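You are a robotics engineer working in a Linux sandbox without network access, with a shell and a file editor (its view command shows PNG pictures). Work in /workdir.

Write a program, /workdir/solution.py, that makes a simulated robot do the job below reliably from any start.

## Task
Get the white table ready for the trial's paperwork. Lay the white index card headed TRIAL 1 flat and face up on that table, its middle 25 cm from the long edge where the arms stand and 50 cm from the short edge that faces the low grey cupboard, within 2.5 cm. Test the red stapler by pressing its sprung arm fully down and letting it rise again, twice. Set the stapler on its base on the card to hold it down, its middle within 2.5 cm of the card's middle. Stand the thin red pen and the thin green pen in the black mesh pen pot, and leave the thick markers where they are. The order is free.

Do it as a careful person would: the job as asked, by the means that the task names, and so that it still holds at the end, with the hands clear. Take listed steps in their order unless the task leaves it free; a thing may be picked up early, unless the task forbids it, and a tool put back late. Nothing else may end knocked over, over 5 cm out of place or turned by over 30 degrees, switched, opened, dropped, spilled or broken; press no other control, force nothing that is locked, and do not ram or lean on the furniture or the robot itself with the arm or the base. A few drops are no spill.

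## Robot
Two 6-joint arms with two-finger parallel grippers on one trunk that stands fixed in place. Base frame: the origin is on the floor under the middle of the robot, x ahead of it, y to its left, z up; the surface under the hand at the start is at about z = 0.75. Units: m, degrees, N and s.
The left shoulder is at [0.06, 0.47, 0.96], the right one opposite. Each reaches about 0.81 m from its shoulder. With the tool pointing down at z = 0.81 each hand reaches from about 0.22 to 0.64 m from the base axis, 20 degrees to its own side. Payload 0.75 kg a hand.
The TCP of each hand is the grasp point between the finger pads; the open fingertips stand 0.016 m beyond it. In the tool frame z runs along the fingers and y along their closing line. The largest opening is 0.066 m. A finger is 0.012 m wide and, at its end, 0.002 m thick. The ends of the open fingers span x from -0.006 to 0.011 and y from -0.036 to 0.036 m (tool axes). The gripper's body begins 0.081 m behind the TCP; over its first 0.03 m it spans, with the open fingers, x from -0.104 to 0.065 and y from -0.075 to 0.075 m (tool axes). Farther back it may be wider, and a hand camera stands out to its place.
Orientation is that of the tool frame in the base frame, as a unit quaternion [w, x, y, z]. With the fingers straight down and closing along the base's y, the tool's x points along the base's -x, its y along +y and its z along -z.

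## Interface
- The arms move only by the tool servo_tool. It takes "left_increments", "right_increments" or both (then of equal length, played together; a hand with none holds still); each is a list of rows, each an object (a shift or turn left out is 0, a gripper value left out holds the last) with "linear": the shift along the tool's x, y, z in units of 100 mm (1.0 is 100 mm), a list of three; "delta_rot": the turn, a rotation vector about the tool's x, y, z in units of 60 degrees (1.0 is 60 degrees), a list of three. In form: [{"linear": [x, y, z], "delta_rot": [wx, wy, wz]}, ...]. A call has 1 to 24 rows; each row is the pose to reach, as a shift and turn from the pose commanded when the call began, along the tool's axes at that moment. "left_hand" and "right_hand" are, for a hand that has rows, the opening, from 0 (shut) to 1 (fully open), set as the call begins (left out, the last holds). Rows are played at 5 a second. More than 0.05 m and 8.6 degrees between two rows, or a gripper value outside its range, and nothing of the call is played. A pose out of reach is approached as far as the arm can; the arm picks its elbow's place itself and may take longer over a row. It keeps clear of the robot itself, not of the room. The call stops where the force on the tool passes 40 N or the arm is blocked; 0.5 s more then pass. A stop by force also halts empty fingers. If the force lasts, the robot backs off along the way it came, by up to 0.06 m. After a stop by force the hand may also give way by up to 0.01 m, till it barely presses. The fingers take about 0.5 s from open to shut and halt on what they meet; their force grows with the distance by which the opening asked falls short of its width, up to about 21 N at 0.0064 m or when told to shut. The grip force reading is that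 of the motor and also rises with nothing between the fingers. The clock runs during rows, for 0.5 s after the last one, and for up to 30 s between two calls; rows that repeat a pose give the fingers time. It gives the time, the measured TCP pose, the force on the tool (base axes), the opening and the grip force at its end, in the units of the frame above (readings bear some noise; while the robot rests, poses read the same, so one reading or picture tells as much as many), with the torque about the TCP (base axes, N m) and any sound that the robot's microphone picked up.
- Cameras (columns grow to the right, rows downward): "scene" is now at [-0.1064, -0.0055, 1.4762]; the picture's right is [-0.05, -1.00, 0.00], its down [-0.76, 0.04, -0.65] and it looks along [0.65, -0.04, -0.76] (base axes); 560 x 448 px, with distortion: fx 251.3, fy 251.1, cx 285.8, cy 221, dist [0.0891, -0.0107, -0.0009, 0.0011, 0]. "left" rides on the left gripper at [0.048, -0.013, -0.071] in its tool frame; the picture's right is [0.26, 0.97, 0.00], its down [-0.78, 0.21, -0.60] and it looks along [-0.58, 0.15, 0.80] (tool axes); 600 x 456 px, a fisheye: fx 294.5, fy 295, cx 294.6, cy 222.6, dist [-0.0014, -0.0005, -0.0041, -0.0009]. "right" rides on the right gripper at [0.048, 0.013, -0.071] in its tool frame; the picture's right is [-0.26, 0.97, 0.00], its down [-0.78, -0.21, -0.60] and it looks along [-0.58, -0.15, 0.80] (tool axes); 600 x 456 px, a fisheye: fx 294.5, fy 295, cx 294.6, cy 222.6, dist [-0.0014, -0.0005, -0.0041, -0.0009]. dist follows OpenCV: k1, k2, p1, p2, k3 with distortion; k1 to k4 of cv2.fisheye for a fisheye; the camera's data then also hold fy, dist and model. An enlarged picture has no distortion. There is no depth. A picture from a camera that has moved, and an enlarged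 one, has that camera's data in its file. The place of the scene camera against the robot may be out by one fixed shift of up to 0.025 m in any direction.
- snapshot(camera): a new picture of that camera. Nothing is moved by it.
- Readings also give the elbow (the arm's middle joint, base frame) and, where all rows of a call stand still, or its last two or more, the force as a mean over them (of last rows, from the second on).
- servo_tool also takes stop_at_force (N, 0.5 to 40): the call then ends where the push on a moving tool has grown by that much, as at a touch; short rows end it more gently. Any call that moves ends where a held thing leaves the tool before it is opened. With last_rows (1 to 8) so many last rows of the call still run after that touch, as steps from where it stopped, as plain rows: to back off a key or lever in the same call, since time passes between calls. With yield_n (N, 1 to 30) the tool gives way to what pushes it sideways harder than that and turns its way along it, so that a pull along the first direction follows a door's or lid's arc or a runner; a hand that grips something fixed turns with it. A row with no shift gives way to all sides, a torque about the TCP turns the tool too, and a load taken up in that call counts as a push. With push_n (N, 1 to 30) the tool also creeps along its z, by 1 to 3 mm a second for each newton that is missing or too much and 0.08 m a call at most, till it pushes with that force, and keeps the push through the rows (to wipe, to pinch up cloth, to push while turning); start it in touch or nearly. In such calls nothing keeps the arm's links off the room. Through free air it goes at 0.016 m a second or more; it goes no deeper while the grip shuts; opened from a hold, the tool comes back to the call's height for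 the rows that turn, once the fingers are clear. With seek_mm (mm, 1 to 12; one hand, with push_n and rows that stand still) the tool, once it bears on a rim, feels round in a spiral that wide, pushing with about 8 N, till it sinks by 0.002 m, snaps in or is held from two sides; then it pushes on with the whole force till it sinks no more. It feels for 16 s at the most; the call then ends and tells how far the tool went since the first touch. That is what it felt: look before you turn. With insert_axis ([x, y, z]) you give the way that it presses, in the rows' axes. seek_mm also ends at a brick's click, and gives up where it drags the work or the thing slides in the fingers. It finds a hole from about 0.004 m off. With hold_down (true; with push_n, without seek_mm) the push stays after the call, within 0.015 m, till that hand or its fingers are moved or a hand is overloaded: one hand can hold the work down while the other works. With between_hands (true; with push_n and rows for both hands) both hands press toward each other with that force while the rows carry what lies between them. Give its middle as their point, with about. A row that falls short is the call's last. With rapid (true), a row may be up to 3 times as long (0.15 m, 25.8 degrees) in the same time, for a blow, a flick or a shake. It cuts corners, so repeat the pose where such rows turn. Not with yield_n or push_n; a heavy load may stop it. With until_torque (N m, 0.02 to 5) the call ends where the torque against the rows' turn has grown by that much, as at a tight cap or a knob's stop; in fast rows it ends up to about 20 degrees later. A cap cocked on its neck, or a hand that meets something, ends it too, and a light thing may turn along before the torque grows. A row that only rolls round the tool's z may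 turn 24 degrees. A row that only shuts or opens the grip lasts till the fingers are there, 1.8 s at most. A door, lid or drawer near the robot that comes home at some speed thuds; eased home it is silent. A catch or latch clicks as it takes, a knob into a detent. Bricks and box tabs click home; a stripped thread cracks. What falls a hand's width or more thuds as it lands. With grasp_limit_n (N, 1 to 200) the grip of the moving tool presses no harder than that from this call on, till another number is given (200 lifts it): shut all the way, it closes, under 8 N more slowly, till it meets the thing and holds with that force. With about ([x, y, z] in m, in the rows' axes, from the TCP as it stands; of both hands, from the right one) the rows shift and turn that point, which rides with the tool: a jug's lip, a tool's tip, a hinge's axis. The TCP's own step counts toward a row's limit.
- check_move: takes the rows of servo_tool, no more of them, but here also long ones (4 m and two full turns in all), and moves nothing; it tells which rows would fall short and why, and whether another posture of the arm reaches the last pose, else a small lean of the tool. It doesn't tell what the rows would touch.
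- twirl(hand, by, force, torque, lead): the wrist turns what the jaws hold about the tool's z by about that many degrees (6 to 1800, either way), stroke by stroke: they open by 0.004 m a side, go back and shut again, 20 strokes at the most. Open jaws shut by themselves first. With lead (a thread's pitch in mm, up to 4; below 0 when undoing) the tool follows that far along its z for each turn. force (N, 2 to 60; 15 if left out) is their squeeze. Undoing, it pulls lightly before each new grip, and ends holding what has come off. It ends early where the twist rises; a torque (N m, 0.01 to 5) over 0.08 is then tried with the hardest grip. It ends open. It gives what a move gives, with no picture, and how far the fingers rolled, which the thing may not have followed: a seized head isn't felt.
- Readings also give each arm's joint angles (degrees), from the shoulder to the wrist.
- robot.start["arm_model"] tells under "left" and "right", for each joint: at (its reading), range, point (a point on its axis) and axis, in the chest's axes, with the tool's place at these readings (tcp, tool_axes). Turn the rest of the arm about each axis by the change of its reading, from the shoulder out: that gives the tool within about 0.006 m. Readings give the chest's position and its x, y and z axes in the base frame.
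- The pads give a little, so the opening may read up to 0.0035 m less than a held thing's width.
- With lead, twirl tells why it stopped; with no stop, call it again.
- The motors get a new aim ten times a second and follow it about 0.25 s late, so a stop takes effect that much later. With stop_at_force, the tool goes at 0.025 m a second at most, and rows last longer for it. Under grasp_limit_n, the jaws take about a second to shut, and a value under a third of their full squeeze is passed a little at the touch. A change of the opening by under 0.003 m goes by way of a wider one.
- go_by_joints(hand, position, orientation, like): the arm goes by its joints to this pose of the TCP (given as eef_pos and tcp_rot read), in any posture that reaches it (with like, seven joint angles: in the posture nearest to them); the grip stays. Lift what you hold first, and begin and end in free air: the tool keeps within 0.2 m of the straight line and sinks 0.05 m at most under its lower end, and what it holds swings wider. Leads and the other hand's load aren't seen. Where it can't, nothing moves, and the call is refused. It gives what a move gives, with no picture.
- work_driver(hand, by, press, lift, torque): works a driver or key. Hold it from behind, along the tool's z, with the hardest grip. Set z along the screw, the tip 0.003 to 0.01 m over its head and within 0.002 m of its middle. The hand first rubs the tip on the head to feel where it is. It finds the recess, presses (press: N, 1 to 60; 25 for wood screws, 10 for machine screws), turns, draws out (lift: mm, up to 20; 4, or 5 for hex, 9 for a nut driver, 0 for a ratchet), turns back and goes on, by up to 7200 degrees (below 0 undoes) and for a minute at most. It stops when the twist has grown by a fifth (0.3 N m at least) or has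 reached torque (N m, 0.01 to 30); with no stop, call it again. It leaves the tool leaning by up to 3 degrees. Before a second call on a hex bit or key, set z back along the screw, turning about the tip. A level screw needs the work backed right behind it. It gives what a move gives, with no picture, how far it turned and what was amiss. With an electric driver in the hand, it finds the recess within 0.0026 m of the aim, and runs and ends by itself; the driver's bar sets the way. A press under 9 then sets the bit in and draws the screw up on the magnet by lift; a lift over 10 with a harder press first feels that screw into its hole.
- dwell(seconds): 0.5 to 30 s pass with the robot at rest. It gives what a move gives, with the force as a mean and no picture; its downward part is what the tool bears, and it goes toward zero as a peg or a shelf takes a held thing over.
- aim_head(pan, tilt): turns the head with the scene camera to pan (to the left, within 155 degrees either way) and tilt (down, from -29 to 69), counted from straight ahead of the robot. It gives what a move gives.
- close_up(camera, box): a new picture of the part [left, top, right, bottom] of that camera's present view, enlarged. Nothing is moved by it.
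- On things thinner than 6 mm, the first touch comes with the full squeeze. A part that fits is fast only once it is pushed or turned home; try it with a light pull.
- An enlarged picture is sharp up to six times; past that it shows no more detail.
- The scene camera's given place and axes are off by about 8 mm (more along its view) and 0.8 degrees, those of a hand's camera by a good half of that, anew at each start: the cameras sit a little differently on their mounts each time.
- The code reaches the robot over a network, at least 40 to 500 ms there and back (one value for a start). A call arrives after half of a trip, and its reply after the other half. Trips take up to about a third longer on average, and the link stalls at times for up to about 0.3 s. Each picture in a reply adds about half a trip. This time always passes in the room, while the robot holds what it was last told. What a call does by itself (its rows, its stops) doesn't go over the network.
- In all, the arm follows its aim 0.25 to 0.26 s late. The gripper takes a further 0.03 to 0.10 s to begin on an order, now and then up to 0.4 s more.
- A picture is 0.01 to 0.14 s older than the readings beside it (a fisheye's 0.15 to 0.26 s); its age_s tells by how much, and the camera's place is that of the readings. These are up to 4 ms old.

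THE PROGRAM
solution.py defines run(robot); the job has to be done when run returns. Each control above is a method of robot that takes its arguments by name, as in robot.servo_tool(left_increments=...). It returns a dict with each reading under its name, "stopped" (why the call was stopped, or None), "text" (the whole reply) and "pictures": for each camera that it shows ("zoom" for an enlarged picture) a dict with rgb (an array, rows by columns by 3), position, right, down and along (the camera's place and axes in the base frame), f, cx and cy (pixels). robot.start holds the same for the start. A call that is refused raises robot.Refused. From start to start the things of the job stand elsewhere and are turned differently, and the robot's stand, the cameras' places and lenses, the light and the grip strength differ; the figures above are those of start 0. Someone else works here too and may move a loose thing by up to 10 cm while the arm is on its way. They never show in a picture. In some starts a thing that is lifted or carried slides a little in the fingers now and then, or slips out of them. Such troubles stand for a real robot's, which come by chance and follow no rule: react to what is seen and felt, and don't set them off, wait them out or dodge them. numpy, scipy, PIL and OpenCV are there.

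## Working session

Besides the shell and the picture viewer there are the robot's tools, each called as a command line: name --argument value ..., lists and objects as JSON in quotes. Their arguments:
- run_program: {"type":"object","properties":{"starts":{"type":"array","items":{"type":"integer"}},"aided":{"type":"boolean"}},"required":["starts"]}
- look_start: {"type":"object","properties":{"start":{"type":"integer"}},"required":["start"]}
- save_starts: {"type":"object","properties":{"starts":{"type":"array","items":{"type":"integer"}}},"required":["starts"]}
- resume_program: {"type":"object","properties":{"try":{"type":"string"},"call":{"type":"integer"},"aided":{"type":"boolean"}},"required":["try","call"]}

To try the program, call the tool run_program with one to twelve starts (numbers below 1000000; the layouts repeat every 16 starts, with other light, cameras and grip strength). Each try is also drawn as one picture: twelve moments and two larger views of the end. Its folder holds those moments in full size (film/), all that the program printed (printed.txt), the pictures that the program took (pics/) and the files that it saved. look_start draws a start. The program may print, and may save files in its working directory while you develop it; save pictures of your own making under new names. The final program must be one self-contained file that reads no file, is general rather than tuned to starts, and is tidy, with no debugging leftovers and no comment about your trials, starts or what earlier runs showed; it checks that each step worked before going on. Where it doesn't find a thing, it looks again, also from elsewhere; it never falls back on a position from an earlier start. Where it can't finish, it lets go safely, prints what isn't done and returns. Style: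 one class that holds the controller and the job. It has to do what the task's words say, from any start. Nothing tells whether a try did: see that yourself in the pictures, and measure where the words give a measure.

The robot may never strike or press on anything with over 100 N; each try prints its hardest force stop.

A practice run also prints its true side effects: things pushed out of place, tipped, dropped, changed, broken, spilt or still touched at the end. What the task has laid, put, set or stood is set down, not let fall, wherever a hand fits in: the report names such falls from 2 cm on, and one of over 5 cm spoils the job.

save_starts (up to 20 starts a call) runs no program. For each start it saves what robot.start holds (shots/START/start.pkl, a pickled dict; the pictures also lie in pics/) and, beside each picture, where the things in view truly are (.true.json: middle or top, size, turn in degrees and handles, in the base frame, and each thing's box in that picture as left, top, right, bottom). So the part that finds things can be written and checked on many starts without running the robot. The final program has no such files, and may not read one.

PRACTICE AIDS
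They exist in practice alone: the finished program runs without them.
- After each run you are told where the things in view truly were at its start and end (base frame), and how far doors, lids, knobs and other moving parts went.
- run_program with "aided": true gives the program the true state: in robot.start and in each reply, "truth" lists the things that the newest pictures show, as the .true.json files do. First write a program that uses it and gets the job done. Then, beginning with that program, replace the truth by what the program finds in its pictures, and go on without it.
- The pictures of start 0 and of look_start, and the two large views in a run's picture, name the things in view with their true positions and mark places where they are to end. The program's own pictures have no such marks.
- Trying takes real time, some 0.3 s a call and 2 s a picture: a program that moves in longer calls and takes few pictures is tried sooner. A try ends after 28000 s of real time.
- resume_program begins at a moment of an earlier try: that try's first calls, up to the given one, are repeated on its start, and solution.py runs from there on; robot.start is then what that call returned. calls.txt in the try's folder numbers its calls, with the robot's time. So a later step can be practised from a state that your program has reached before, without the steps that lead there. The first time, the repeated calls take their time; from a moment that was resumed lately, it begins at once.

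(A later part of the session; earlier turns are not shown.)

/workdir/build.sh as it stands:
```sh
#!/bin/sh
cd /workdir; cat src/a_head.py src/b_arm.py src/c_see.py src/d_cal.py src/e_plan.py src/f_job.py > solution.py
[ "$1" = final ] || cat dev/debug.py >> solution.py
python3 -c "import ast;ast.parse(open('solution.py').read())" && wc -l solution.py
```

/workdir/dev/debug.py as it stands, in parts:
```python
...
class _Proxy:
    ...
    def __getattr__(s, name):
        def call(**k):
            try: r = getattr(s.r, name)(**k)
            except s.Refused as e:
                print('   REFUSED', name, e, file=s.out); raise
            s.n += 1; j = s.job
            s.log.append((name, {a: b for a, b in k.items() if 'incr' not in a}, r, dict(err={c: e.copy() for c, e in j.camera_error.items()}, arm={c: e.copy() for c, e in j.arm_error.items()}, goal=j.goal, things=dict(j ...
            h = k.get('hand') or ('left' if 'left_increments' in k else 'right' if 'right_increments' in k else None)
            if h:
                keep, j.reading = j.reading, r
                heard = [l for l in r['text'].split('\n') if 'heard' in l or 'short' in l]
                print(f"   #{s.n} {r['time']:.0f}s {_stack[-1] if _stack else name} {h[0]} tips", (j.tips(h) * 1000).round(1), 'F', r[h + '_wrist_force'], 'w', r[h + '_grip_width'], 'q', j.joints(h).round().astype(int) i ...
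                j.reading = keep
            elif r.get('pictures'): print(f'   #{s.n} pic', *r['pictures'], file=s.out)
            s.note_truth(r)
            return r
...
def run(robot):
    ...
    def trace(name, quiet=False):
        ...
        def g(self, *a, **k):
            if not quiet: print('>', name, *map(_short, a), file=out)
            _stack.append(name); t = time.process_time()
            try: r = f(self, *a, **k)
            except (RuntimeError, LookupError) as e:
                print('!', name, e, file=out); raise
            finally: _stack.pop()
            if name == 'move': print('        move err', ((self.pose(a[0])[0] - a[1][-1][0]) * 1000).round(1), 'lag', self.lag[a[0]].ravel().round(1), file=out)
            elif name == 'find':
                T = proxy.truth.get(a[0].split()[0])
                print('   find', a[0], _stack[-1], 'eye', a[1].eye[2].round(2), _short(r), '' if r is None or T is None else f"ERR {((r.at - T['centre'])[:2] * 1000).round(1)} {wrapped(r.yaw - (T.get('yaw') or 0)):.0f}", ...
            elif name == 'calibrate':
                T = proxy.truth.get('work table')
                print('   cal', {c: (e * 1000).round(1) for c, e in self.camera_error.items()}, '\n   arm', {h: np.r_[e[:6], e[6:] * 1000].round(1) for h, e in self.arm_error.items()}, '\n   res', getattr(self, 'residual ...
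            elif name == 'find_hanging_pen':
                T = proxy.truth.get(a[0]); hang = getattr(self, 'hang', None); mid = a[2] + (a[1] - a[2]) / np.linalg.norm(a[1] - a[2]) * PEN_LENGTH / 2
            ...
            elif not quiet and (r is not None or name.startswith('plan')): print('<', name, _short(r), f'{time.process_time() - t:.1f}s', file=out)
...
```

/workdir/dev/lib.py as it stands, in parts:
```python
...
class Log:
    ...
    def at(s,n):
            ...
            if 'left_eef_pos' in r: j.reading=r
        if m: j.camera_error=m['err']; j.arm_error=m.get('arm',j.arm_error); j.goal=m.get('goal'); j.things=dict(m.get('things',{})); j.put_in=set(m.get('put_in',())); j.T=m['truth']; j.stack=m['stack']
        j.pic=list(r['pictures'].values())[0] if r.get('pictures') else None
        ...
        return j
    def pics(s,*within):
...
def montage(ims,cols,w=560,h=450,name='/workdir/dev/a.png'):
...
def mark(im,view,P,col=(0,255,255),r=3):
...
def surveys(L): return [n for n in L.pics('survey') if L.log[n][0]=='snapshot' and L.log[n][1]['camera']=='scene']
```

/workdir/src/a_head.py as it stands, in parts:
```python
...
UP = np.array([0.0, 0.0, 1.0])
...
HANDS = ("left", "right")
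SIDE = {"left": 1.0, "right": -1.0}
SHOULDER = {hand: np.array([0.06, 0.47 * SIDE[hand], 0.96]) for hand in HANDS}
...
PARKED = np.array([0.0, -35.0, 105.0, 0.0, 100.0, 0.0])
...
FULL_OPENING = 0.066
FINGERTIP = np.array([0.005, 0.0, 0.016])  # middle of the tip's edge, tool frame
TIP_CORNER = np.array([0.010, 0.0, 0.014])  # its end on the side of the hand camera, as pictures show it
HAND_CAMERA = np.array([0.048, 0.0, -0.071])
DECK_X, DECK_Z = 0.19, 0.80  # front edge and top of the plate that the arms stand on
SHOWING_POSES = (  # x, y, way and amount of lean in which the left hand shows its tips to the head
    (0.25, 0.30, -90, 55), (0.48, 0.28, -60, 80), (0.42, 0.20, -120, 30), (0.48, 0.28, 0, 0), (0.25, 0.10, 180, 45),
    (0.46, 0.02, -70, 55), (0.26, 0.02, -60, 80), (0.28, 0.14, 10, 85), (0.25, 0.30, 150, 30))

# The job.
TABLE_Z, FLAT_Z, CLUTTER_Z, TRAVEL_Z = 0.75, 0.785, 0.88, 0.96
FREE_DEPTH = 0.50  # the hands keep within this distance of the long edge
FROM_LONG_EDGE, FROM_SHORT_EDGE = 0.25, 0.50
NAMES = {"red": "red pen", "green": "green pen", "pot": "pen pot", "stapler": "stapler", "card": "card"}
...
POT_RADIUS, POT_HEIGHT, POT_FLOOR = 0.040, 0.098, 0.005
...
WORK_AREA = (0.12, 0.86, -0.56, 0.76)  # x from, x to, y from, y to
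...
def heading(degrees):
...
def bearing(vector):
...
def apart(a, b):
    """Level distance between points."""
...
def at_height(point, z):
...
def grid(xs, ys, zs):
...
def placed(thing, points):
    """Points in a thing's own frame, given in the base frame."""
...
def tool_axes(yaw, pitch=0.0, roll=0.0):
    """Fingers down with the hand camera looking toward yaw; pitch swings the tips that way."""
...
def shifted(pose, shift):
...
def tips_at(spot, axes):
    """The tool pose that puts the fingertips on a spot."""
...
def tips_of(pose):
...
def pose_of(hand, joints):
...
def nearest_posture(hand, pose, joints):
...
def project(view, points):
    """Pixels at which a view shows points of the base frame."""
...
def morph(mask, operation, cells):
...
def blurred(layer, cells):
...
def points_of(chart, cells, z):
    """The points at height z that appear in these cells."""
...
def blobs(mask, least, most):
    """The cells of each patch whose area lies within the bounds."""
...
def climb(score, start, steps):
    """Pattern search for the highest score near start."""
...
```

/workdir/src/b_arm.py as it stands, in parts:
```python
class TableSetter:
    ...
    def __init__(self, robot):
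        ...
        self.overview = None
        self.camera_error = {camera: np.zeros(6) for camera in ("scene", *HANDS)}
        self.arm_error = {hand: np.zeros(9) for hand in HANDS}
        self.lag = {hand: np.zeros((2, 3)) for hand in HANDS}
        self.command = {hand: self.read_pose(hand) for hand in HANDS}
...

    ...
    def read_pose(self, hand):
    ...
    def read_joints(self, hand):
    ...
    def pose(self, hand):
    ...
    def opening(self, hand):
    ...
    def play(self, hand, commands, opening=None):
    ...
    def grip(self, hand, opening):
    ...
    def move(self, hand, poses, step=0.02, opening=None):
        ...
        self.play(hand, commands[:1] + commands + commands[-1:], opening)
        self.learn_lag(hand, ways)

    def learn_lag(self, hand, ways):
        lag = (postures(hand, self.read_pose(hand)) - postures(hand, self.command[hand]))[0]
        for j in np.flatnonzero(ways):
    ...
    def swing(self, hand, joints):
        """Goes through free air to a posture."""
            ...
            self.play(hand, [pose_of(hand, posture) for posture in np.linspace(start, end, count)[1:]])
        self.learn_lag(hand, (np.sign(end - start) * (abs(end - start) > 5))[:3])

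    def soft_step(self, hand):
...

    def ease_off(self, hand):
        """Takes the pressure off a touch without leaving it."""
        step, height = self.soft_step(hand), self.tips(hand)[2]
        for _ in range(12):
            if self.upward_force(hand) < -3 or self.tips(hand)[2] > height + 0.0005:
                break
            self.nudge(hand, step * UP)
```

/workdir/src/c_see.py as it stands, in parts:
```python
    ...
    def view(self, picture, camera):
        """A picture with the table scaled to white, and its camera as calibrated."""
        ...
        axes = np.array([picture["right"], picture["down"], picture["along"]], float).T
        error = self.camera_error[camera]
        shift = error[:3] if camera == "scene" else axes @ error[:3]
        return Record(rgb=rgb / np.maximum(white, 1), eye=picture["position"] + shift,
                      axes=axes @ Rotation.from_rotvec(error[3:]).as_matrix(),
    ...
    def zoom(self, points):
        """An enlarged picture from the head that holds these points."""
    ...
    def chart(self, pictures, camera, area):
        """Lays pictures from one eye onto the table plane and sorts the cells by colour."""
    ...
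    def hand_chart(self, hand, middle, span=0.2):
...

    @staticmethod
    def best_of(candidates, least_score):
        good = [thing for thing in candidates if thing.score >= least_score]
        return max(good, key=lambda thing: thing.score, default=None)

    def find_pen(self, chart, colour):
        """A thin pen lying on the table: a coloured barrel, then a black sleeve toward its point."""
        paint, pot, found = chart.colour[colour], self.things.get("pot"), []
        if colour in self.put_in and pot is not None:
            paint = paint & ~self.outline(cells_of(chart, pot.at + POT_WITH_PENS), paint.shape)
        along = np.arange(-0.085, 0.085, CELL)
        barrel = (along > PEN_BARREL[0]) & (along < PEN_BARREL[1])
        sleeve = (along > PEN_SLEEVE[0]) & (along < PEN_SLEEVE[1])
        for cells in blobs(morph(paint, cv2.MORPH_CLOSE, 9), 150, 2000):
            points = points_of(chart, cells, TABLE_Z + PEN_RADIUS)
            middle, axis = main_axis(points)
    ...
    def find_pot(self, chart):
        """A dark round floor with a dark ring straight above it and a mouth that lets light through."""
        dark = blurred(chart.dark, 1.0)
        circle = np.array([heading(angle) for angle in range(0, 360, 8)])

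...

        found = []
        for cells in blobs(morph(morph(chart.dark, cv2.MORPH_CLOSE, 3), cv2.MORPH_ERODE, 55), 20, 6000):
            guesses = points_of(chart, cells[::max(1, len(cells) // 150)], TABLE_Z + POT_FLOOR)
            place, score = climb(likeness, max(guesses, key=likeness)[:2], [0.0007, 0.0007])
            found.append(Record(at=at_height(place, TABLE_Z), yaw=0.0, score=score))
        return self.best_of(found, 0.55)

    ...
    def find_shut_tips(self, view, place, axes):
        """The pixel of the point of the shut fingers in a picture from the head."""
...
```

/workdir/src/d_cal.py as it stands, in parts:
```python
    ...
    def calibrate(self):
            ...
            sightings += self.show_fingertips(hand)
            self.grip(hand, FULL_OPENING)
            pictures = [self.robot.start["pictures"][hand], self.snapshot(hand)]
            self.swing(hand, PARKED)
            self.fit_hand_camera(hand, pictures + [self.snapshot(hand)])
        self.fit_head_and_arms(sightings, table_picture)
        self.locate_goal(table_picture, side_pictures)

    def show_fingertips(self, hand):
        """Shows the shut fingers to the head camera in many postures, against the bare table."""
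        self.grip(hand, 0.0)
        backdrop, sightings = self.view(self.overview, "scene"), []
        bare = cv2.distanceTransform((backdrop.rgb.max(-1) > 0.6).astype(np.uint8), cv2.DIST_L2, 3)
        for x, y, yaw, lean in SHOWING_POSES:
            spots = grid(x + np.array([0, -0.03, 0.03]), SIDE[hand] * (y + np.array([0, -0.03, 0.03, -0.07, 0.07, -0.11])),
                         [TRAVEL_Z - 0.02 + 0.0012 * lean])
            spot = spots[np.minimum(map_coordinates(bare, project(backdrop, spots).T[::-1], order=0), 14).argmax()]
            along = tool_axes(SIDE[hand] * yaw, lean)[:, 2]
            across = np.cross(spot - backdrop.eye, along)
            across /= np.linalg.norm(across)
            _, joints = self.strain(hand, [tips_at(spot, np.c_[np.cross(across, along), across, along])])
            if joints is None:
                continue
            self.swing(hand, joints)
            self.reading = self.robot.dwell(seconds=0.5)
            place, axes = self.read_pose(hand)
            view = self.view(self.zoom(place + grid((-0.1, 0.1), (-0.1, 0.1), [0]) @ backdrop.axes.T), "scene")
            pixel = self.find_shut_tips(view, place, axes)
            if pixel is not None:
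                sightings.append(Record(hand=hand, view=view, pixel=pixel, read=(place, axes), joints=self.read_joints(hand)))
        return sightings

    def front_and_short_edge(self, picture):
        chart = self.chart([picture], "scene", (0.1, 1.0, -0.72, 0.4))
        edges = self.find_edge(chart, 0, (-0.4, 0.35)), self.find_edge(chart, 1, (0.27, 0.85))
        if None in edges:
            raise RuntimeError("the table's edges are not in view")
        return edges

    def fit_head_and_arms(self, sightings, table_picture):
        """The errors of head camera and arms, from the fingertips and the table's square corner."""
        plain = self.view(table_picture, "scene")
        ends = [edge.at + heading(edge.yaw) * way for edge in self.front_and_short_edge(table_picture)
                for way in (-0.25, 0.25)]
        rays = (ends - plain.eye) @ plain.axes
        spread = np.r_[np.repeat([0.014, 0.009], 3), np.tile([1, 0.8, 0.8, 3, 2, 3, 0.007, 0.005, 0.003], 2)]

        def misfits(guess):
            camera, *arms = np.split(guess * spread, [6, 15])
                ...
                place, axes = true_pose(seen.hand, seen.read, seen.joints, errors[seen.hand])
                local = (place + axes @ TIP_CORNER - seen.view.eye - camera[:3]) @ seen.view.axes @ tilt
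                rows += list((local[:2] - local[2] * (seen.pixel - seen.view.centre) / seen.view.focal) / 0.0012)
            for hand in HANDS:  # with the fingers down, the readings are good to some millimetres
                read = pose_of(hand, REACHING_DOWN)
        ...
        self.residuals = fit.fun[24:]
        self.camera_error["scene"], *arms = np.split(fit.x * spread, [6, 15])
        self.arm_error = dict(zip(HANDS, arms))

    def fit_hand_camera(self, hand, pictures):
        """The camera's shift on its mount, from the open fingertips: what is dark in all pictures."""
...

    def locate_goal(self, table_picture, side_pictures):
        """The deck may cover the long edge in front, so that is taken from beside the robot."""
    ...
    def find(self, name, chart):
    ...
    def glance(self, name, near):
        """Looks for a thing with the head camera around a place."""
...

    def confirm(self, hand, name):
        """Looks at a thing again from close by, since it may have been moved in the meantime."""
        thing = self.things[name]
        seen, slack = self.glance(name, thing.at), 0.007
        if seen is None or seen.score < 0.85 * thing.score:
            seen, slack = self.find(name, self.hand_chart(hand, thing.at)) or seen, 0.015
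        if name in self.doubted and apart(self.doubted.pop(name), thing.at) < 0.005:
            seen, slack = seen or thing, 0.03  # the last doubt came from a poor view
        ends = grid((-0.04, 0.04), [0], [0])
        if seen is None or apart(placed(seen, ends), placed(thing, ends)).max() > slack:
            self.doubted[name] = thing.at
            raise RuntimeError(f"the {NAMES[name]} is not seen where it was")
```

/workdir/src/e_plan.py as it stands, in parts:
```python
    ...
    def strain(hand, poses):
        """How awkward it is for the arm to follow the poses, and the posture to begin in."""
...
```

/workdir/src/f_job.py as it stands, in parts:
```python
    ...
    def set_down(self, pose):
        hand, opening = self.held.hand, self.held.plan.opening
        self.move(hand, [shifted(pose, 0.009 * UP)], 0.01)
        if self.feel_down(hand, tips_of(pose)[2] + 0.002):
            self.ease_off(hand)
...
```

```bash
cd /workdir && grep -h 'move err' runs/009_*/out.txt | sed 's/.*lag \[//; s/\]//' | python3 -c "
import sys,numpy as np
a=np.array([l.split() for l in sys.stdin],float); print(np.percentile(a,[10,50,90],axis=0).round(2))"
sed -n '/^> weigh_card_down/,$p' runs/009_start3/out.txt | grep -vE 'find (pot|red|green)|standing|pic (zoom|scene)' | sed 's/ lag .*//; s/ q  *$//' | cut -c1-150 | head -70
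sed -n '/^> pot_pen/,/^> survey/p' runs/009_start3/out.txt | grep -vE 'standing|pic (zoom|scene)' | sed 's/ lag .*//; s/ q  *$//' | cut -c1-150 | head -70
```

```text
[[-0.07  1.    0.4  -0.3   0.   -0.4 ]
 [ 0.2   2.1   0.8  -0.1   0.3   0.  ]
 [ 0.4   3.1   1.2   0.    0.5   0.5 ]]
> weigh_card_down
> carry {hand=right opening=0.066 cost=2.135 joints=[ 39.177  12.217  96.332 -16.748  55.236  46.828]} stapler
> approach {hand=right opening=0.066 cost=2.135 joints=[ 39.177  12.217  96.332 -16.748  55.236  46.828]} stapler
   #319 470s swing r tips [ 447.  -219.8  937.5] F [-10.5, -8.7, -0.8] w 0.0099 q [ 39  12  97 -17  56  47] 
   #320 472s move r tips [ 449.3 -212.4  836.2] F [1.9, 0.2, 5.8] w 0.066
        move err [-1.7  1.   0.2]
   find stapler glance eye 1.48 None 
   #322 pic right
   find stapler confirm eye 0.9 {at=[ 0.503 -0.216  0.75 ] yaw=1.154 score=0.916} ERR [-0.6 -3.5] 1
   #323 475s move r tips [ 509.5 -215.9  814.5] F [-13.2, -8.8, 1.0] w 0.066
        move err [ 1.  -2.4 -1.5]
   #324 477s move r tips [ 510.1 -215.1  766.2] F [0.3, 1.0, 5.1] w 0.066
        move err [ 1.6 -1.6  0.2]
   #325 479s grip r tips [ 510.3 -214.4  765.7] F [0.7, -1.3, 4.0] w 0.0306
        ~ stapler [0.504, -0.215, 0.767] 0.0 tilt 4 [0.75, 0.784]
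   #326 481s move r tips [ 503.3 -217.6  767.1] F [4.5, 3.4, -12.3] w 0.0306
        ~ stapler [0.498, -0.218, 0.768] 0.0 tilt 2 [0.75, 0.785]
        move err [ -6.4  -2.9 -18.6]
   #327 482s move r tips [ 508.  -214.5  786. ] F [4.6, 5.0, -10.0] w 0.0306
        ~ stapler [0.502, -0.215, 0.787] 0.0 tilt 4 [0.767, 0.806]
        move err [-2.2 -0.1  0.3]
   #328 487s move r tips [419.5   4.9 782.5] F [-9.4, -16.7, 0.6] w 0.0306
        ~ stapler [0.415, 0.004, 0.781] -1.0 tilt 4 [0.762, 0.801]
        move err [ 0.  -2.9 -3.3]
> set_down ..
   #329 488s move r tips [418.4  11.6 775.5] F [-11.8, -22.5, 2.0] w 0.0306
        ~ stapler [0.414, 0.01, 0.774] -1.0 tilt 4 [0.754, 0.794]
        move err [-1.1  3.7  0.8]
> feel_down right 0.768
   #330 489s nudge r tips [418.2  11.2 772.7] F [-9.7, -18.5, 2.5] w 0.0306
        ~ stapler [0.414, 0.01, 0.772] -2.0 tilt 4 [0.752, 0.792]
   #331 490s nudge r tips [418.4  12.5 771.6] F [-5.1, -7.5, 4.6] w 0.0306
        ~ card [0.415, 0.007, 0.752] 88.0 tilt 2 [0.75, 0.755]
   #332 491s nudge r tips [419.3  13.1 771.1] F [-0.6, 0.1, 3.8] w 0.0306
        ~ stapler [0.415, 0.012, 0.77] -2.0 tilt 4 [0.751, 0.79]
   #333 493s nudge r tips [419.8  12.7 768.4] F [-10.1, -18.0, 4.6] w 0.0306
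        ~ card [0.415, 0.008, 0.751] 88.0 tilt 0 [0.75, 0.753]
        ~ arm 2.0
   #334 494s nudge r tips [420.3  13.3 767.8] F [-11.8, -19.5, 7.8] w 0.0306
< feel_down True 0.0s
> ease_off right
   #335 495s nudge r tips [421.1  14.4 767.7] F [-12.4, -22.2, 5.5] w 0.0306
        ~ arm 2.5
        ~ stapler [0.416, 0.013, 0.769] -1.0 tilt 4 [0.752, 0.787]
   #336 496s nudge r tips [421.2  14.3 768.2] F [-8.9, -17.7, 2.6] w 0.0306
   #337 497s nudge r tips [420.8  13.8 768.2] F [-7.1, -14.7, 2.1] w 0.0306
        ~ arm 2.0
   #338 498s nudge r tips [420.6  13.7 768.4] F [3.1, 3.5, -0.1] w 0.0306
   #339 501s grip r tips [420.4  13.6 768.2] F [4.8, 8.3, 0.5] w 0.066
        ~ arm -0.0
        ~ stapler [0.416, 0.014, 0.768] -2.0 tilt 0 [0.752, 0.784]
   #340 503s move r tips [420.8  14.5 827.1] F [0.3, -0.4, -8.2] w 0.066
        move err [ 0.4  0.9 -1.1]
> survey
   #341 505s move r tips [404.6 -14.  949.9] F [10.9, 20.0, -0.5] w 0.066
        move err [ 0.5 -0.   6.6]
   #342 508s swing r tips [ 254.8 -471.9 1126.3] F [9.0, 0.6, 6.5] w 0.066 q [  0 -34 105   0 100   0] 
   find stapler survey eye 1.48 {at=[0.423 0.013 0.75 ] yaw=-1.958 score=0.915} ERR [ 7.2 -0.6] 0
   find card survey eye 1.48 {at=[0.419 0.008 0.75 ] yaw=-2.000 score=0.686} ERR [ 4.5 -0.2] -90
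cpu 66.49026797799999
> pot_pen red
> approach {hand=left opening=0.036 lean=0 way=-1 point_down=True cost=1.179 joints=[ 37.502  13.067  92.212   0.     74.721 -14.656]} red
   #75 103s swing l tips [377.8 227.  939.1] F [-10.8, 8.7, -1.5] w 0.066 q [ 37  13  93   0  75 -14] 
   #76 105s move l tips [384.  221.9 822.8] F [-0.8, -0.1, 5.9] w 0.066
        move err [-2.3  0.6 -0.2]
   find red glance eye 1.48 {at=[0.4   0.204 0.75 ] yaw=127.746 score=0.943} ERR [ 3.7 -1.2] -0
   #78 107s move l tips [426.6 169.1 790.6] F [-11.2, 12.0, 2.1] w 0.036
        move err [ 0.5 -1.  -2.4]
   #79 109s move l tips [425.2 168.3 767.6] F [1.0, -0.3, 5.6] w 0.036
        move err [-0.8 -1.8  0.5]
> feel_down left 0.735
   #80 110s nudge l tips [424.7 168.3 765.2] F [1.5, -1.1, 5.2] w 0.036
   #81 111s nudge l tips [424.5 168.6 762. ] F [1.5, -1.6, 5.4] w 0.036
   #82 112s nudge l tips [424.8 168.4 759.5] F [2.3, -1.3, 5.9] w 0.036
   #83 114s nudge l tips [424.2 168.8 756.9] F [1.7, -1.4, 5.0] w 0.036
   #84 115s nudge l tips [424.1 168.8 753.1] F [0.8, 0.5, 6.3] w 0.036
   #85 116s nudge l tips [423.3 169.5 750. ] F [-2.0, 2.4, 7.0] w 0.036
   #86 117s nudge l tips [423.4 169.5 750. ] F [-0.9, 1.6, 13.2] w 0.036
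< feel_down True 0.0s
> ease_off left
   #87 118s nudge l tips [423.5 169.4 750. ] F [-7.2, 5.9, 8.8] w 0.036
   #88 119s nudge l tips [423.4 169.5 750. ] F [-2.0, -0.5, 3.3] w 0.036
   #89 120s nudge l tips [423.1 169.7 750. ] F [-0.4, -0.6, -1.1] w 0.036
   #90 122s nudge l tips [421.6 171.2 750. ] F [2.2, -1.2, -1.7] w 0.036
   #91 123s nudge l tips [421.1 171.7 750. ] F [7.9, -6.3, -3.9] w 0.036
   #92 125s grip l tips [420.3 172.3 749.9] F [1.3, -2.9, 0.4] w 0.0105
        ~ red [0.391, 0.203, 0.756] 131.0 tilt 7 [0.75, 0.763]
   #93 128s move l tips [427.  172.1 932. ] F [1.0, -1.9, -7.6] w 0.0105
        ~ red [0.397, 0.203, 0.939] 131.0 tilt 12 [0.932, 0.945]
        move err [  1.2   1.8 -12.1]
> insert_pen {hand=left opening=0.036 lean=0 way=-1 point_down=True cost=1.179 joints=[ 37.502  13.067  92.212   0.     74.721 -14.656]} red
   #94 130s swing l tips [ 518.4  132.4 1024.8] F [15.2, -11.3, 1.1] w 0.0105 q [36 11 94  2 22 -9] 
        ~ red [0.493, 0.151, 0.998] 138.0 tilt 55 [0.937, 1.059]
   #95 132s swing l tips [ 566.9  152.9 1022.7] F [1.7, -1.8, 5.4] w 0.0105 q [ 33  20 110   4 -39  -3] 
        ~ red [0.556, 0.154, 0.985] -114.0 tilt 90 [0.914, 1.056]
   #96 134s move l tips [ 572.1  151.8 1009.3] F [-10.7, 5.3, 4.9] w 0.0105
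        ~ red [0.562, 0.153, 0.971] -109.0 tilt 90 [0.9, 1.043]
        move err [-1.3 -1.2 -2.5]
   find pot glance eye 1.48 {at=[0.574 0.153 0.75 ] yaw=0.000 score=0.92135376} ERR [ 1.8 -0.5] -61
> find_hanging_pen red [0.572 0.152 1.009] [0.571 0.153 0.895] True
   hang [-5.1 -3.9  0.2] fit 1.18 [ 0.    -0.    -0.025 -0.05 ] TRUE-plan [-9.9  0.7  4.7] TRUE-seen [-8.   2.2  4.6] [0.9, 1.043]
   #99 139s move l tips [578.7 157.9 879.9] F [-9.0, 5.3, 8.6] w 0.0105
        ~ red [0.568, 0.159, 0.842] -104.0 tilt 90 [0.77, 0.913]
        move err [ 0.1  0.9 -1. ]
> feel_down left 0.867
   #100 140s nudge l tips [578.7 158.1 877.2] F [-8.5, 4.2, 8.9] w 0.0105
        ~ red [0.568, 0.159, 0.839] -104.0 tilt 90 [0.768, 0.91]
   #101 142s nudge l tips [578.5 158.2 873.3] F [-7.6, 5.3, 7.8] w 0.0105
        ~ red [0.568, 0.159, 0.835] -105.0 tilt 90 [0.764, 0.906]
   #102 143s nudge l tips [578.4 158.3 870.7] F [-9.2, 4.7, 8.9] w 0.0105
        ~ red [0.568, 0.159, 0.832] -104.0 tilt 90 [0.761, 0.904]
   #103 144s nudge l tips [579.1 158.  867.8] F [-7.7, 4.0, 9.5] w 0.0105
        ~ red [0.569, 0.159, 0.829] -103.0 tilt 90 [0.758, 0.901]
   #104 145s nudge l tips [578.8 158.2 864.4] F [-6.9, 4.9, 8.2] w 0.0105
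        ~ red [0.569, 0.159, 0.826] -104.0 tilt 90 [0.755, 0.898]
< feel_down False 0.0s
   #105 147s grip l tips [579.  158.2 865.5] F [-7.7, 3.5, 7.6] w 0.0364
        ~ red [0.57, 0.167, 0.824] -103.0 tilt 90 [0.753, 0.895]
   #106 151s move l tips [553.9 173.  998.2] F [0.2, -0.9, -11.2] w 0.0364
        ~ red [0.558, 0.172, 0.822] -57.0 tilt 107 [0.752, 0.892]
        move err [ 0.8 -0.2  3.1]
> survey
> pot_pen green
> relay_pen green ..
> carry {hand=right opening=0.036 cost=0.671 joints=[ 37.63  -10.247 120.963   0.     69.285 -14.11 ]} green
> approach {hand=right opening=0.036 cost=0.671 joints=[ 37.63  -10.247 120.963   0.     69.285 -14.11 ]} green
   #113 163s swing r tips [ 282.9 -302.1  944.3] F [0.9, 0.2, 7.0] w 0.066 q [ 37 -10 121   0  70 -14] 
   #114 165s move r tips [ 283.3 -300.8  824.1] F [1.3, 0.5, 5.5] w 0.066
        move err [ 0.1 -1.3  1.1]
   find green glance eye 1.48 {at=[ 0.296 -0.283  0.75 ] yaw=-128.229 score=0.979} ERR [3.3 1.2] -0
```

```bash
cd /workdir && cat > dev/t18.py <<'E'
exec(open('/workdir/dev/lib.py').read())
ims=[]
for d,hand in (('009_start1','right'),('009_start2','left'),('009_start3','left'),('009_start3','right')):
    L=Log(d); N=[n for n in L.pics('calibrate') if L.log[n][1].get('camera')==hand]
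    j=L.at(N[-1]); pics=[L.log[0][2]['pictures'][hand]]+[L.at(n).pic for n in N]
    views=[j.view(p,hand) for p in pics]
    dark = np.all([blurred(view.rgb, 1).max(-1) < 0.6 for view in views], axis=0)
    im=np.ascontiguousarray(np.stack([dark*255]*3,-1).astype(np.uint8))
    place,axes=j.pose(hand); sides = np.array([[0, 1, 0], [0, -1, 0]])
    mark(im,views[-1],place + (TIP_CORNER + (FULL_OPENING / 2 + 0.001) * sides) @ axes.T,(255,0,0),5)
    print(j.opening(hand))
    ims+=[(p['rgb'],d+hand) for p in pics]+[(im,'')]
montage(ims,4,330,250)
E
python3 dev/t18.py
```

```text
0.0659
0.0659
0.066
0.066
```

View /workdir/dev/a.png

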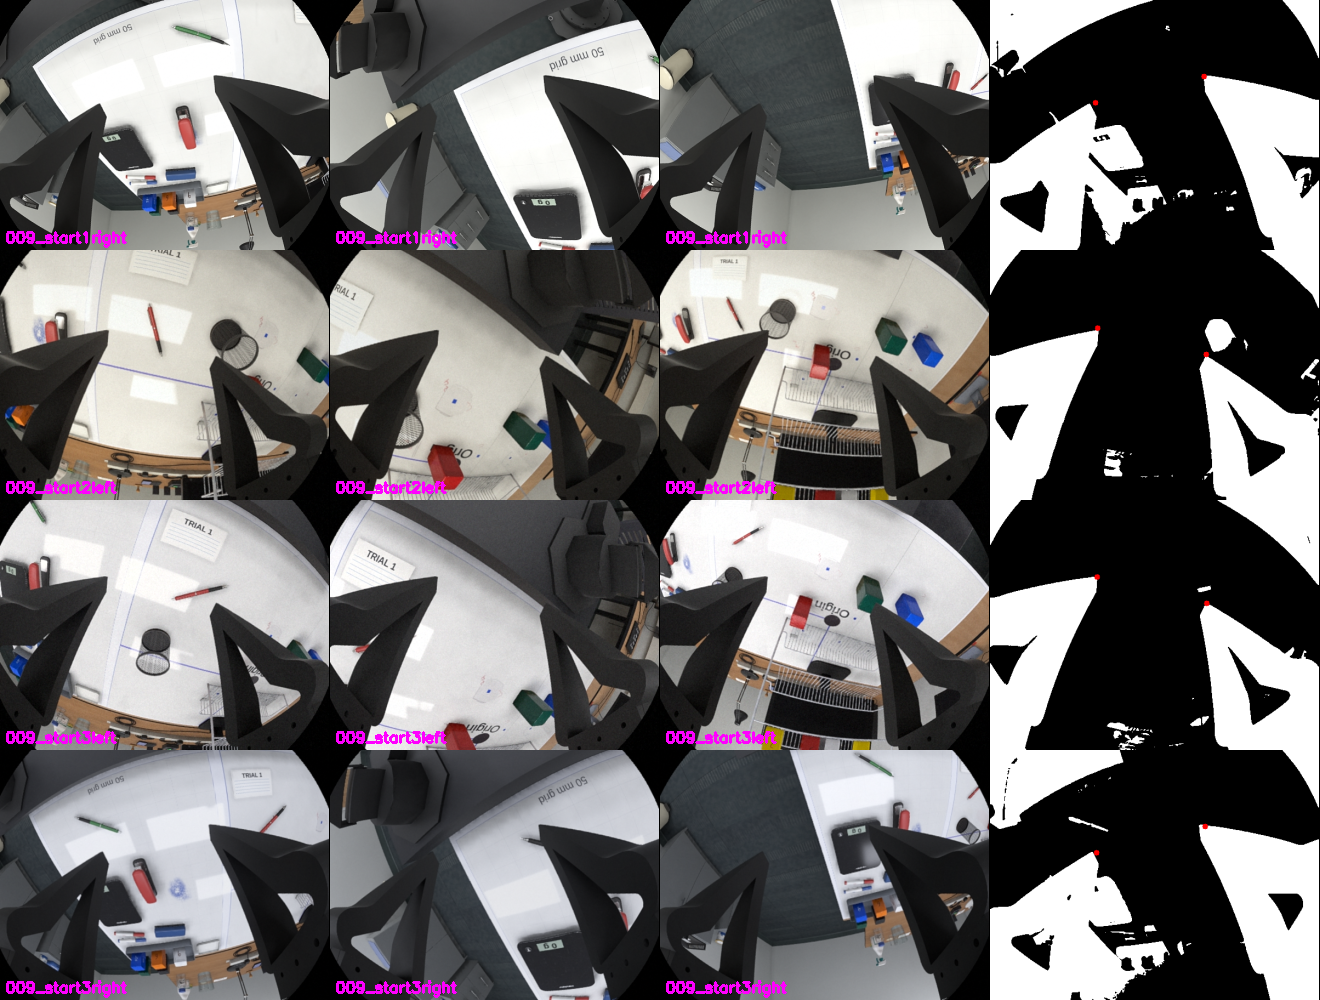

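```bash
cd /workdir && python3 - <<'E'
import re
def sub(f,a,b,n=1):
    s=open(f).read(); assert a in s,(f,a); open(f,'w').write(s.replace(a,b,n))
def cut(f,a,b,new=''):
    s=open(f).read(); i=s.index(a); k=s.index(b,i) if b else len(s); open(f,'w').write(s[:i]+new+s[k:])
open('dev/ed.py','w').write('''def sub(f,a,b,n=1):
    f='/workdir/'+f; s=open(f).read(); assert a in s,(f,a); open(f,'w').write(s.replace(a,b,n))
def cut(f,a,b,new=''):
    f='/workdir/'+f; s=open(f).read(); i=s.index(a); k=s.index(b,i) if b else len(s); open(f,'w').write(s[:i]+new+s[k:])
A,B,C,D,E,F=('src/'+n+'.py' for n in 'a_head b_arm c_see d_cal e_plan f_job'.split())
''')
exec(open('dev/ed.py').read())
cut(A,'SHOWING_POSES = (','# The job.','''SHOWING_POSES = (  # x, y, way and amount of lean in which the left hand shows its tips to the head
    (0.25, 0.30, 150, 30), (0.25, 0.30, -90, 55), (0.48, 0.28, -60, 80), (0.42, 0.20, -120, 30), (0.25, 0.10, 180, 45),
    (0.46, 0.02, -70, 55), (0.26, 0.02, -60, 80), (0.28, 0.14, 10, 85), (0.34, 0.02, 0, 0), (0.48, 0.28, 0, 0))
LAG = np.array([[0.25, 0.9, 0.8], [-0.15, -0.55, 0.0]])  # of the three big joints, turning back and on
LAG_PER_REACH = np.array([[0.0, 3.4, 0.0], [0.0, 1.6, 0.0]])

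''')
sub(A,"TIP_CORNER = np.array([0.010, 0.0, 0.014])  # its end on the side of the hand camera, as pictures show it\n",
"TIP_CORNER = np.array([0.010, 0.0, 0.014])  # its end on the side of the hand camera, as pictures show it\nOPEN_CORNERS = TIP_CORNER + np.array([[0.0, 0.034, 0.0], [0.0, -0.034, 0.0]])\n")
sub(B,"{hand: np.zeros((2, 3)) for hand in HANDS}","{hand: LAG.copy() for hand in HANDS}")
sub(B,'''        self.camera_error = {camera: np.zeros(6) for camera in ("scene", *HANDS)}\n''','''        self.head_error = np.zeros(6)\n''')
sub(B,'''        self.learn_lag(hand, ways)

    def learn_lag(self, hand, ways):
''','')
sub(B,"        self.learn_lag(hand, (np.sign(end - start) * (abs(end - start) > 5))[:3])\n","        self.lag[hand] = LAG + LAG_PER_REACH * apart(place, SHOULDER[hand])\n")
cut(B,"    def ease_off",None,'''    def ease_off(self, hand):
        """Takes the pressure off a touch without leaving it."""
        joints = nearest_posture(hand, self.read_pose(hand), self.read_joints(hand))
        joints[:3] -= [0.6, 0.4] @ self.lag[hand]
        self.play(hand, [pose_of(hand, joints)] * 3)

''')
sub(C,'''        error = self.camera_error[camera]
        shift = error[:3] if camera == "scene" else axes @ error[:3]
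        return Record(rgb=rgb / np.maximum(white, 1), eye=picture["position"] + shift,''','''        error = self.head_error if camera == "scene" else np.zeros(6)
        return Record(rgb=rgb / np.maximum(white, 1), eye=picture["position"] + error[:3],''')
open('/workdir/'+C,'a').write('''
    @staticmethod
    def find_open_tips(view, place, axes, shift):
        """The pixels of both open fingertips, given how far the shut ones appeared from their reading."""
        pixels, found = np.argwhere(blurred(view.rgb, 1).max(-1) < 0.55)[:, ::-1], []
        tips = project(view, place + OPEN_CORNERS @ axes.T)
        roots = project(view, place + (OPEN_CORNERS * [1, 1.2, 1] - 0.03 * UP) @ axes.T)
        for tip, root in zip(tips + shift, roots + shift):
            near = pixels[apart(pixels, tip) < 0.16 * apart(*tips)]
            ahead = (near - tip) @ (tip - root) / apart(tip, root)
            if len(near) == 0 or ahead.max() > 0.13 * apart(*tips):
                return None
            found.append(near[ahead > ahead.max() - 1.5].mean(0))
        return np.array(found)
''')
# the pot with pens in it
sub(C,'''        dark = blurred(chart.dark, 1.0)
''','''        covered = chart.dark | chart.colour["red"] | chart.colour["green"]
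        dark = blurred(covered & ~morph(covered & ~chart.dark, cv2.MORPH_OPEN, 25), 1.0)
''')
cut(C,'''        found = []
        for cells in blobs(morph(morph(chart.dark, cv2.MORPH_CLOSE, 3)''',"        return self.best_of(found, 0.55)",'''        found = []
        for cells in blobs(morph(morph(dark > 0.5, cv2.MORPH_CLOSE, 9), cv2.MORPH_ERODE, 55), 20, 20000):
            guesses = points_of(chart, cells[(cells % 3 == 0).all(1) | (len(cells) < 150)], TABLE_Z + POT_FLOOR)
            place, score = climb(likeness, max(guesses, key=likeness)[:2], [0.0007, 0.0007])
            found.append(Record(at=at_height(place, TABLE_Z), yaw=0.0, score=score))
''')
cut(D,'''            self.grip(hand, FULL_OPENING)
            pictures =''',"        self.fit_head_and_arms(",'''            self.swing(hand, PARKED)
''')
cut(D,"    def fit_hand_camera","    def locate_goal")
cut(D,"    def show_fingertips","    def front_and_short_edge",'''    def show_fingertips(self, hand):
        """Shows the fingers to the head camera in many postures, against the bare table."""
        backdrop, sightings = self.view(self.overview, "scene"), []
        bare = cv2.distanceTransform((backdrop.rgb.max(-1) > 0.6).astype(np.uint8), cv2.DIST_L2, 3)
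        for x, y, yaw, lean in SHOWING_POSES:
            spots = grid(x + np.array([0, -0.03, 0.03]), SIDE[hand] * (y + np.array([0, -0.03, 0.03, -0.07, 0.07, -0.11])),
                         [TRAVEL_Z - 0.02 + 0.0012 * lean])
            room = map_coordinates(bare, project(backdrop, spots).T[::-1], order=0)
            spot = spots[np.minimum(room, 14 if lean else 22).argmax()]
            along = tool_axes(SIDE[hand] * yaw, lean)[:, 2]
            across = np.cross(spot - backdrop.eye, along)
            across /= np.linalg.norm(across)
            _, joints = self.strain(hand, [tips_at(spot, np.c_[np.cross(across, along), across, along])])
            if joints is not None:
                self.swing(hand, joints)
                sightings += self.sight_fingertips(hand, also_open=lean == 0)
        return sightings

    def sight_fingertips(self, hand, also_open):
        """The shut fingers tell where the tool is, the open ones how it is turned about its axis."""
        self.grip(hand, 0.0)
        place, axes = self.read_pose(hand)
        seen = partial(Record, hand=hand, read=(place, axes), joints=self.read_joints(hand))
        frame = place + grid((-0.1, 0.1), (-0.1, 0.1), [0]) @ self.view(self.overview, "scene").axes.T
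        view = self.view(self.zoom(frame), "scene")
        pixel = self.find_shut_tips(view, place, axes)
        if pixel is None:
            return []
        sightings = [seen(view=view, corners=TIP_CORNER[None], pixels=pixel[None], weights=np.eye(2) / 0.0012)]
        if also_open:
            self.grip(hand, FULL_OPENING)
            shift = pixel - project(view, place + axes @ TIP_CORNER)
            pixels = self.find_open_tips(self.view(self.zoom(frame), "scene"), place, axes, shift)
            if pixels is not None:
                normal = heading(bearing(pixels[1] - pixels[0]) + 90)[:2]
                sightings.append(seen(view=view, corners=OPEN_CORNERS, pixels=pixels,
                                      weights=np.r_[normal, -normal][None] / 0.0008))
        return sightings

''')
cut(D,"                local = (place + axes @ TIP_CORNER","            for hand in HANDS:  # with",'''                local = (place + seen.corners @ axes.T - seen.view.eye - camera[:3]) @ seen.view.axes @ tilt
                misses = local[:, :2] - local[:, 2:] * (seen.pixels - seen.view.centre) / seen.view.focal
                rows += list(seen.weights @ misses.ravel())
''')
sub(D,'self.camera_error["scene"], *arms','self.head_error, *arms')
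sub(D,"[1, 0.8, 0.8, 3, 2, 3, 0.007","[1, 0.8, 0.8, 3, 2, 5, 0.007")
cut(D,"    def confirm",None,'''    def confirm(self, hand, name):
        """Looks at a thing again from close by, since it may have been moved in the meantime."""
        thing, ends = self.things[name], grid((-0.03, 0.03), [0], [0])

        def agrees(seen, slack):
            return seen is not None and apart(placed(seen, ends), placed(thing, ends)).max() < slack

        if name in self.doubted and agrees(self.doubted.pop(name), 0.005):
            return  # the last doubt came from a poor view
        if not (agrees(self.glance(name, thing.at), 0.008)
                or agrees(self.find(name, self.hand_chart(hand, thing.at)), 0.017)):
            self.doubted[name] = thing
            raise RuntimeError(f"the {NAMES[name]} is not seen where it was")
''')
sub(F,"tips_of(pose)[2] + 0.002):","tips_of(pose)[2] + 0.004):")
sub(F,"[shifted(pose, 0.009 * UP)]","[shifted(pose, 0.01 * UP)]")
sub('dev/debug.py',"err={c: e.copy() for c, e in j.camera_error.items()}","err={'scene': j.head_error.copy()}")
sub('dev/debug.py',"{c: (e * 1000).round(1) for c, e in self.camera_error.items()}","(self.head_error * 1000).round(1)")
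sub('dev/lib.py',"j.camera_error=m['err']","j.head_error=m['err']['scene']")
E
./build.sh
cat > dev/t19.py <<'E'
# pot finder over all surveys of given runs
exec(open('/workdir/dev/lib.py').read())
for d in sys.argv[1:]:
    L=Log(d); out=[]
    for n in surveys(L)[:7]:
        j=L.at(n); c=j.chart([L.at(k).pic for k in range(n,n+4)],'scene',WORK_AREA); T=L.at(n+3).T['pot']
        t=time.time(); p=j.find_pot(c)
        out.append('None' if p is None else f"{p.score:.2f}/{apart(p.at,T['centre'])*1000:.0f}")
    print(d,*out,f'{time.time()-t:.1f}s')
E
python3 dev/t19.py 009_start{0,1,2,3}
```

```text
1402 solution.py
009_start0 0.92/3 0.90/3 0.85/3 0.85/3 0.85/3 0.84/3 0.84/3 1.1s
009_start1 0.93/3 0.94/4 0.94/4 0.94/4 0.94/4 0.94/4 0.94/4 0.8s
009_start2 0.95/2 0.90/2 0.90/2 0.90/2 0.85/2 0.85/2 0.86/2 0.6s
009_start3 0.94/2 0.92/3 0.92/3 0.85/3 0.84/3 0.85/3 0.84/2 0.7s
```

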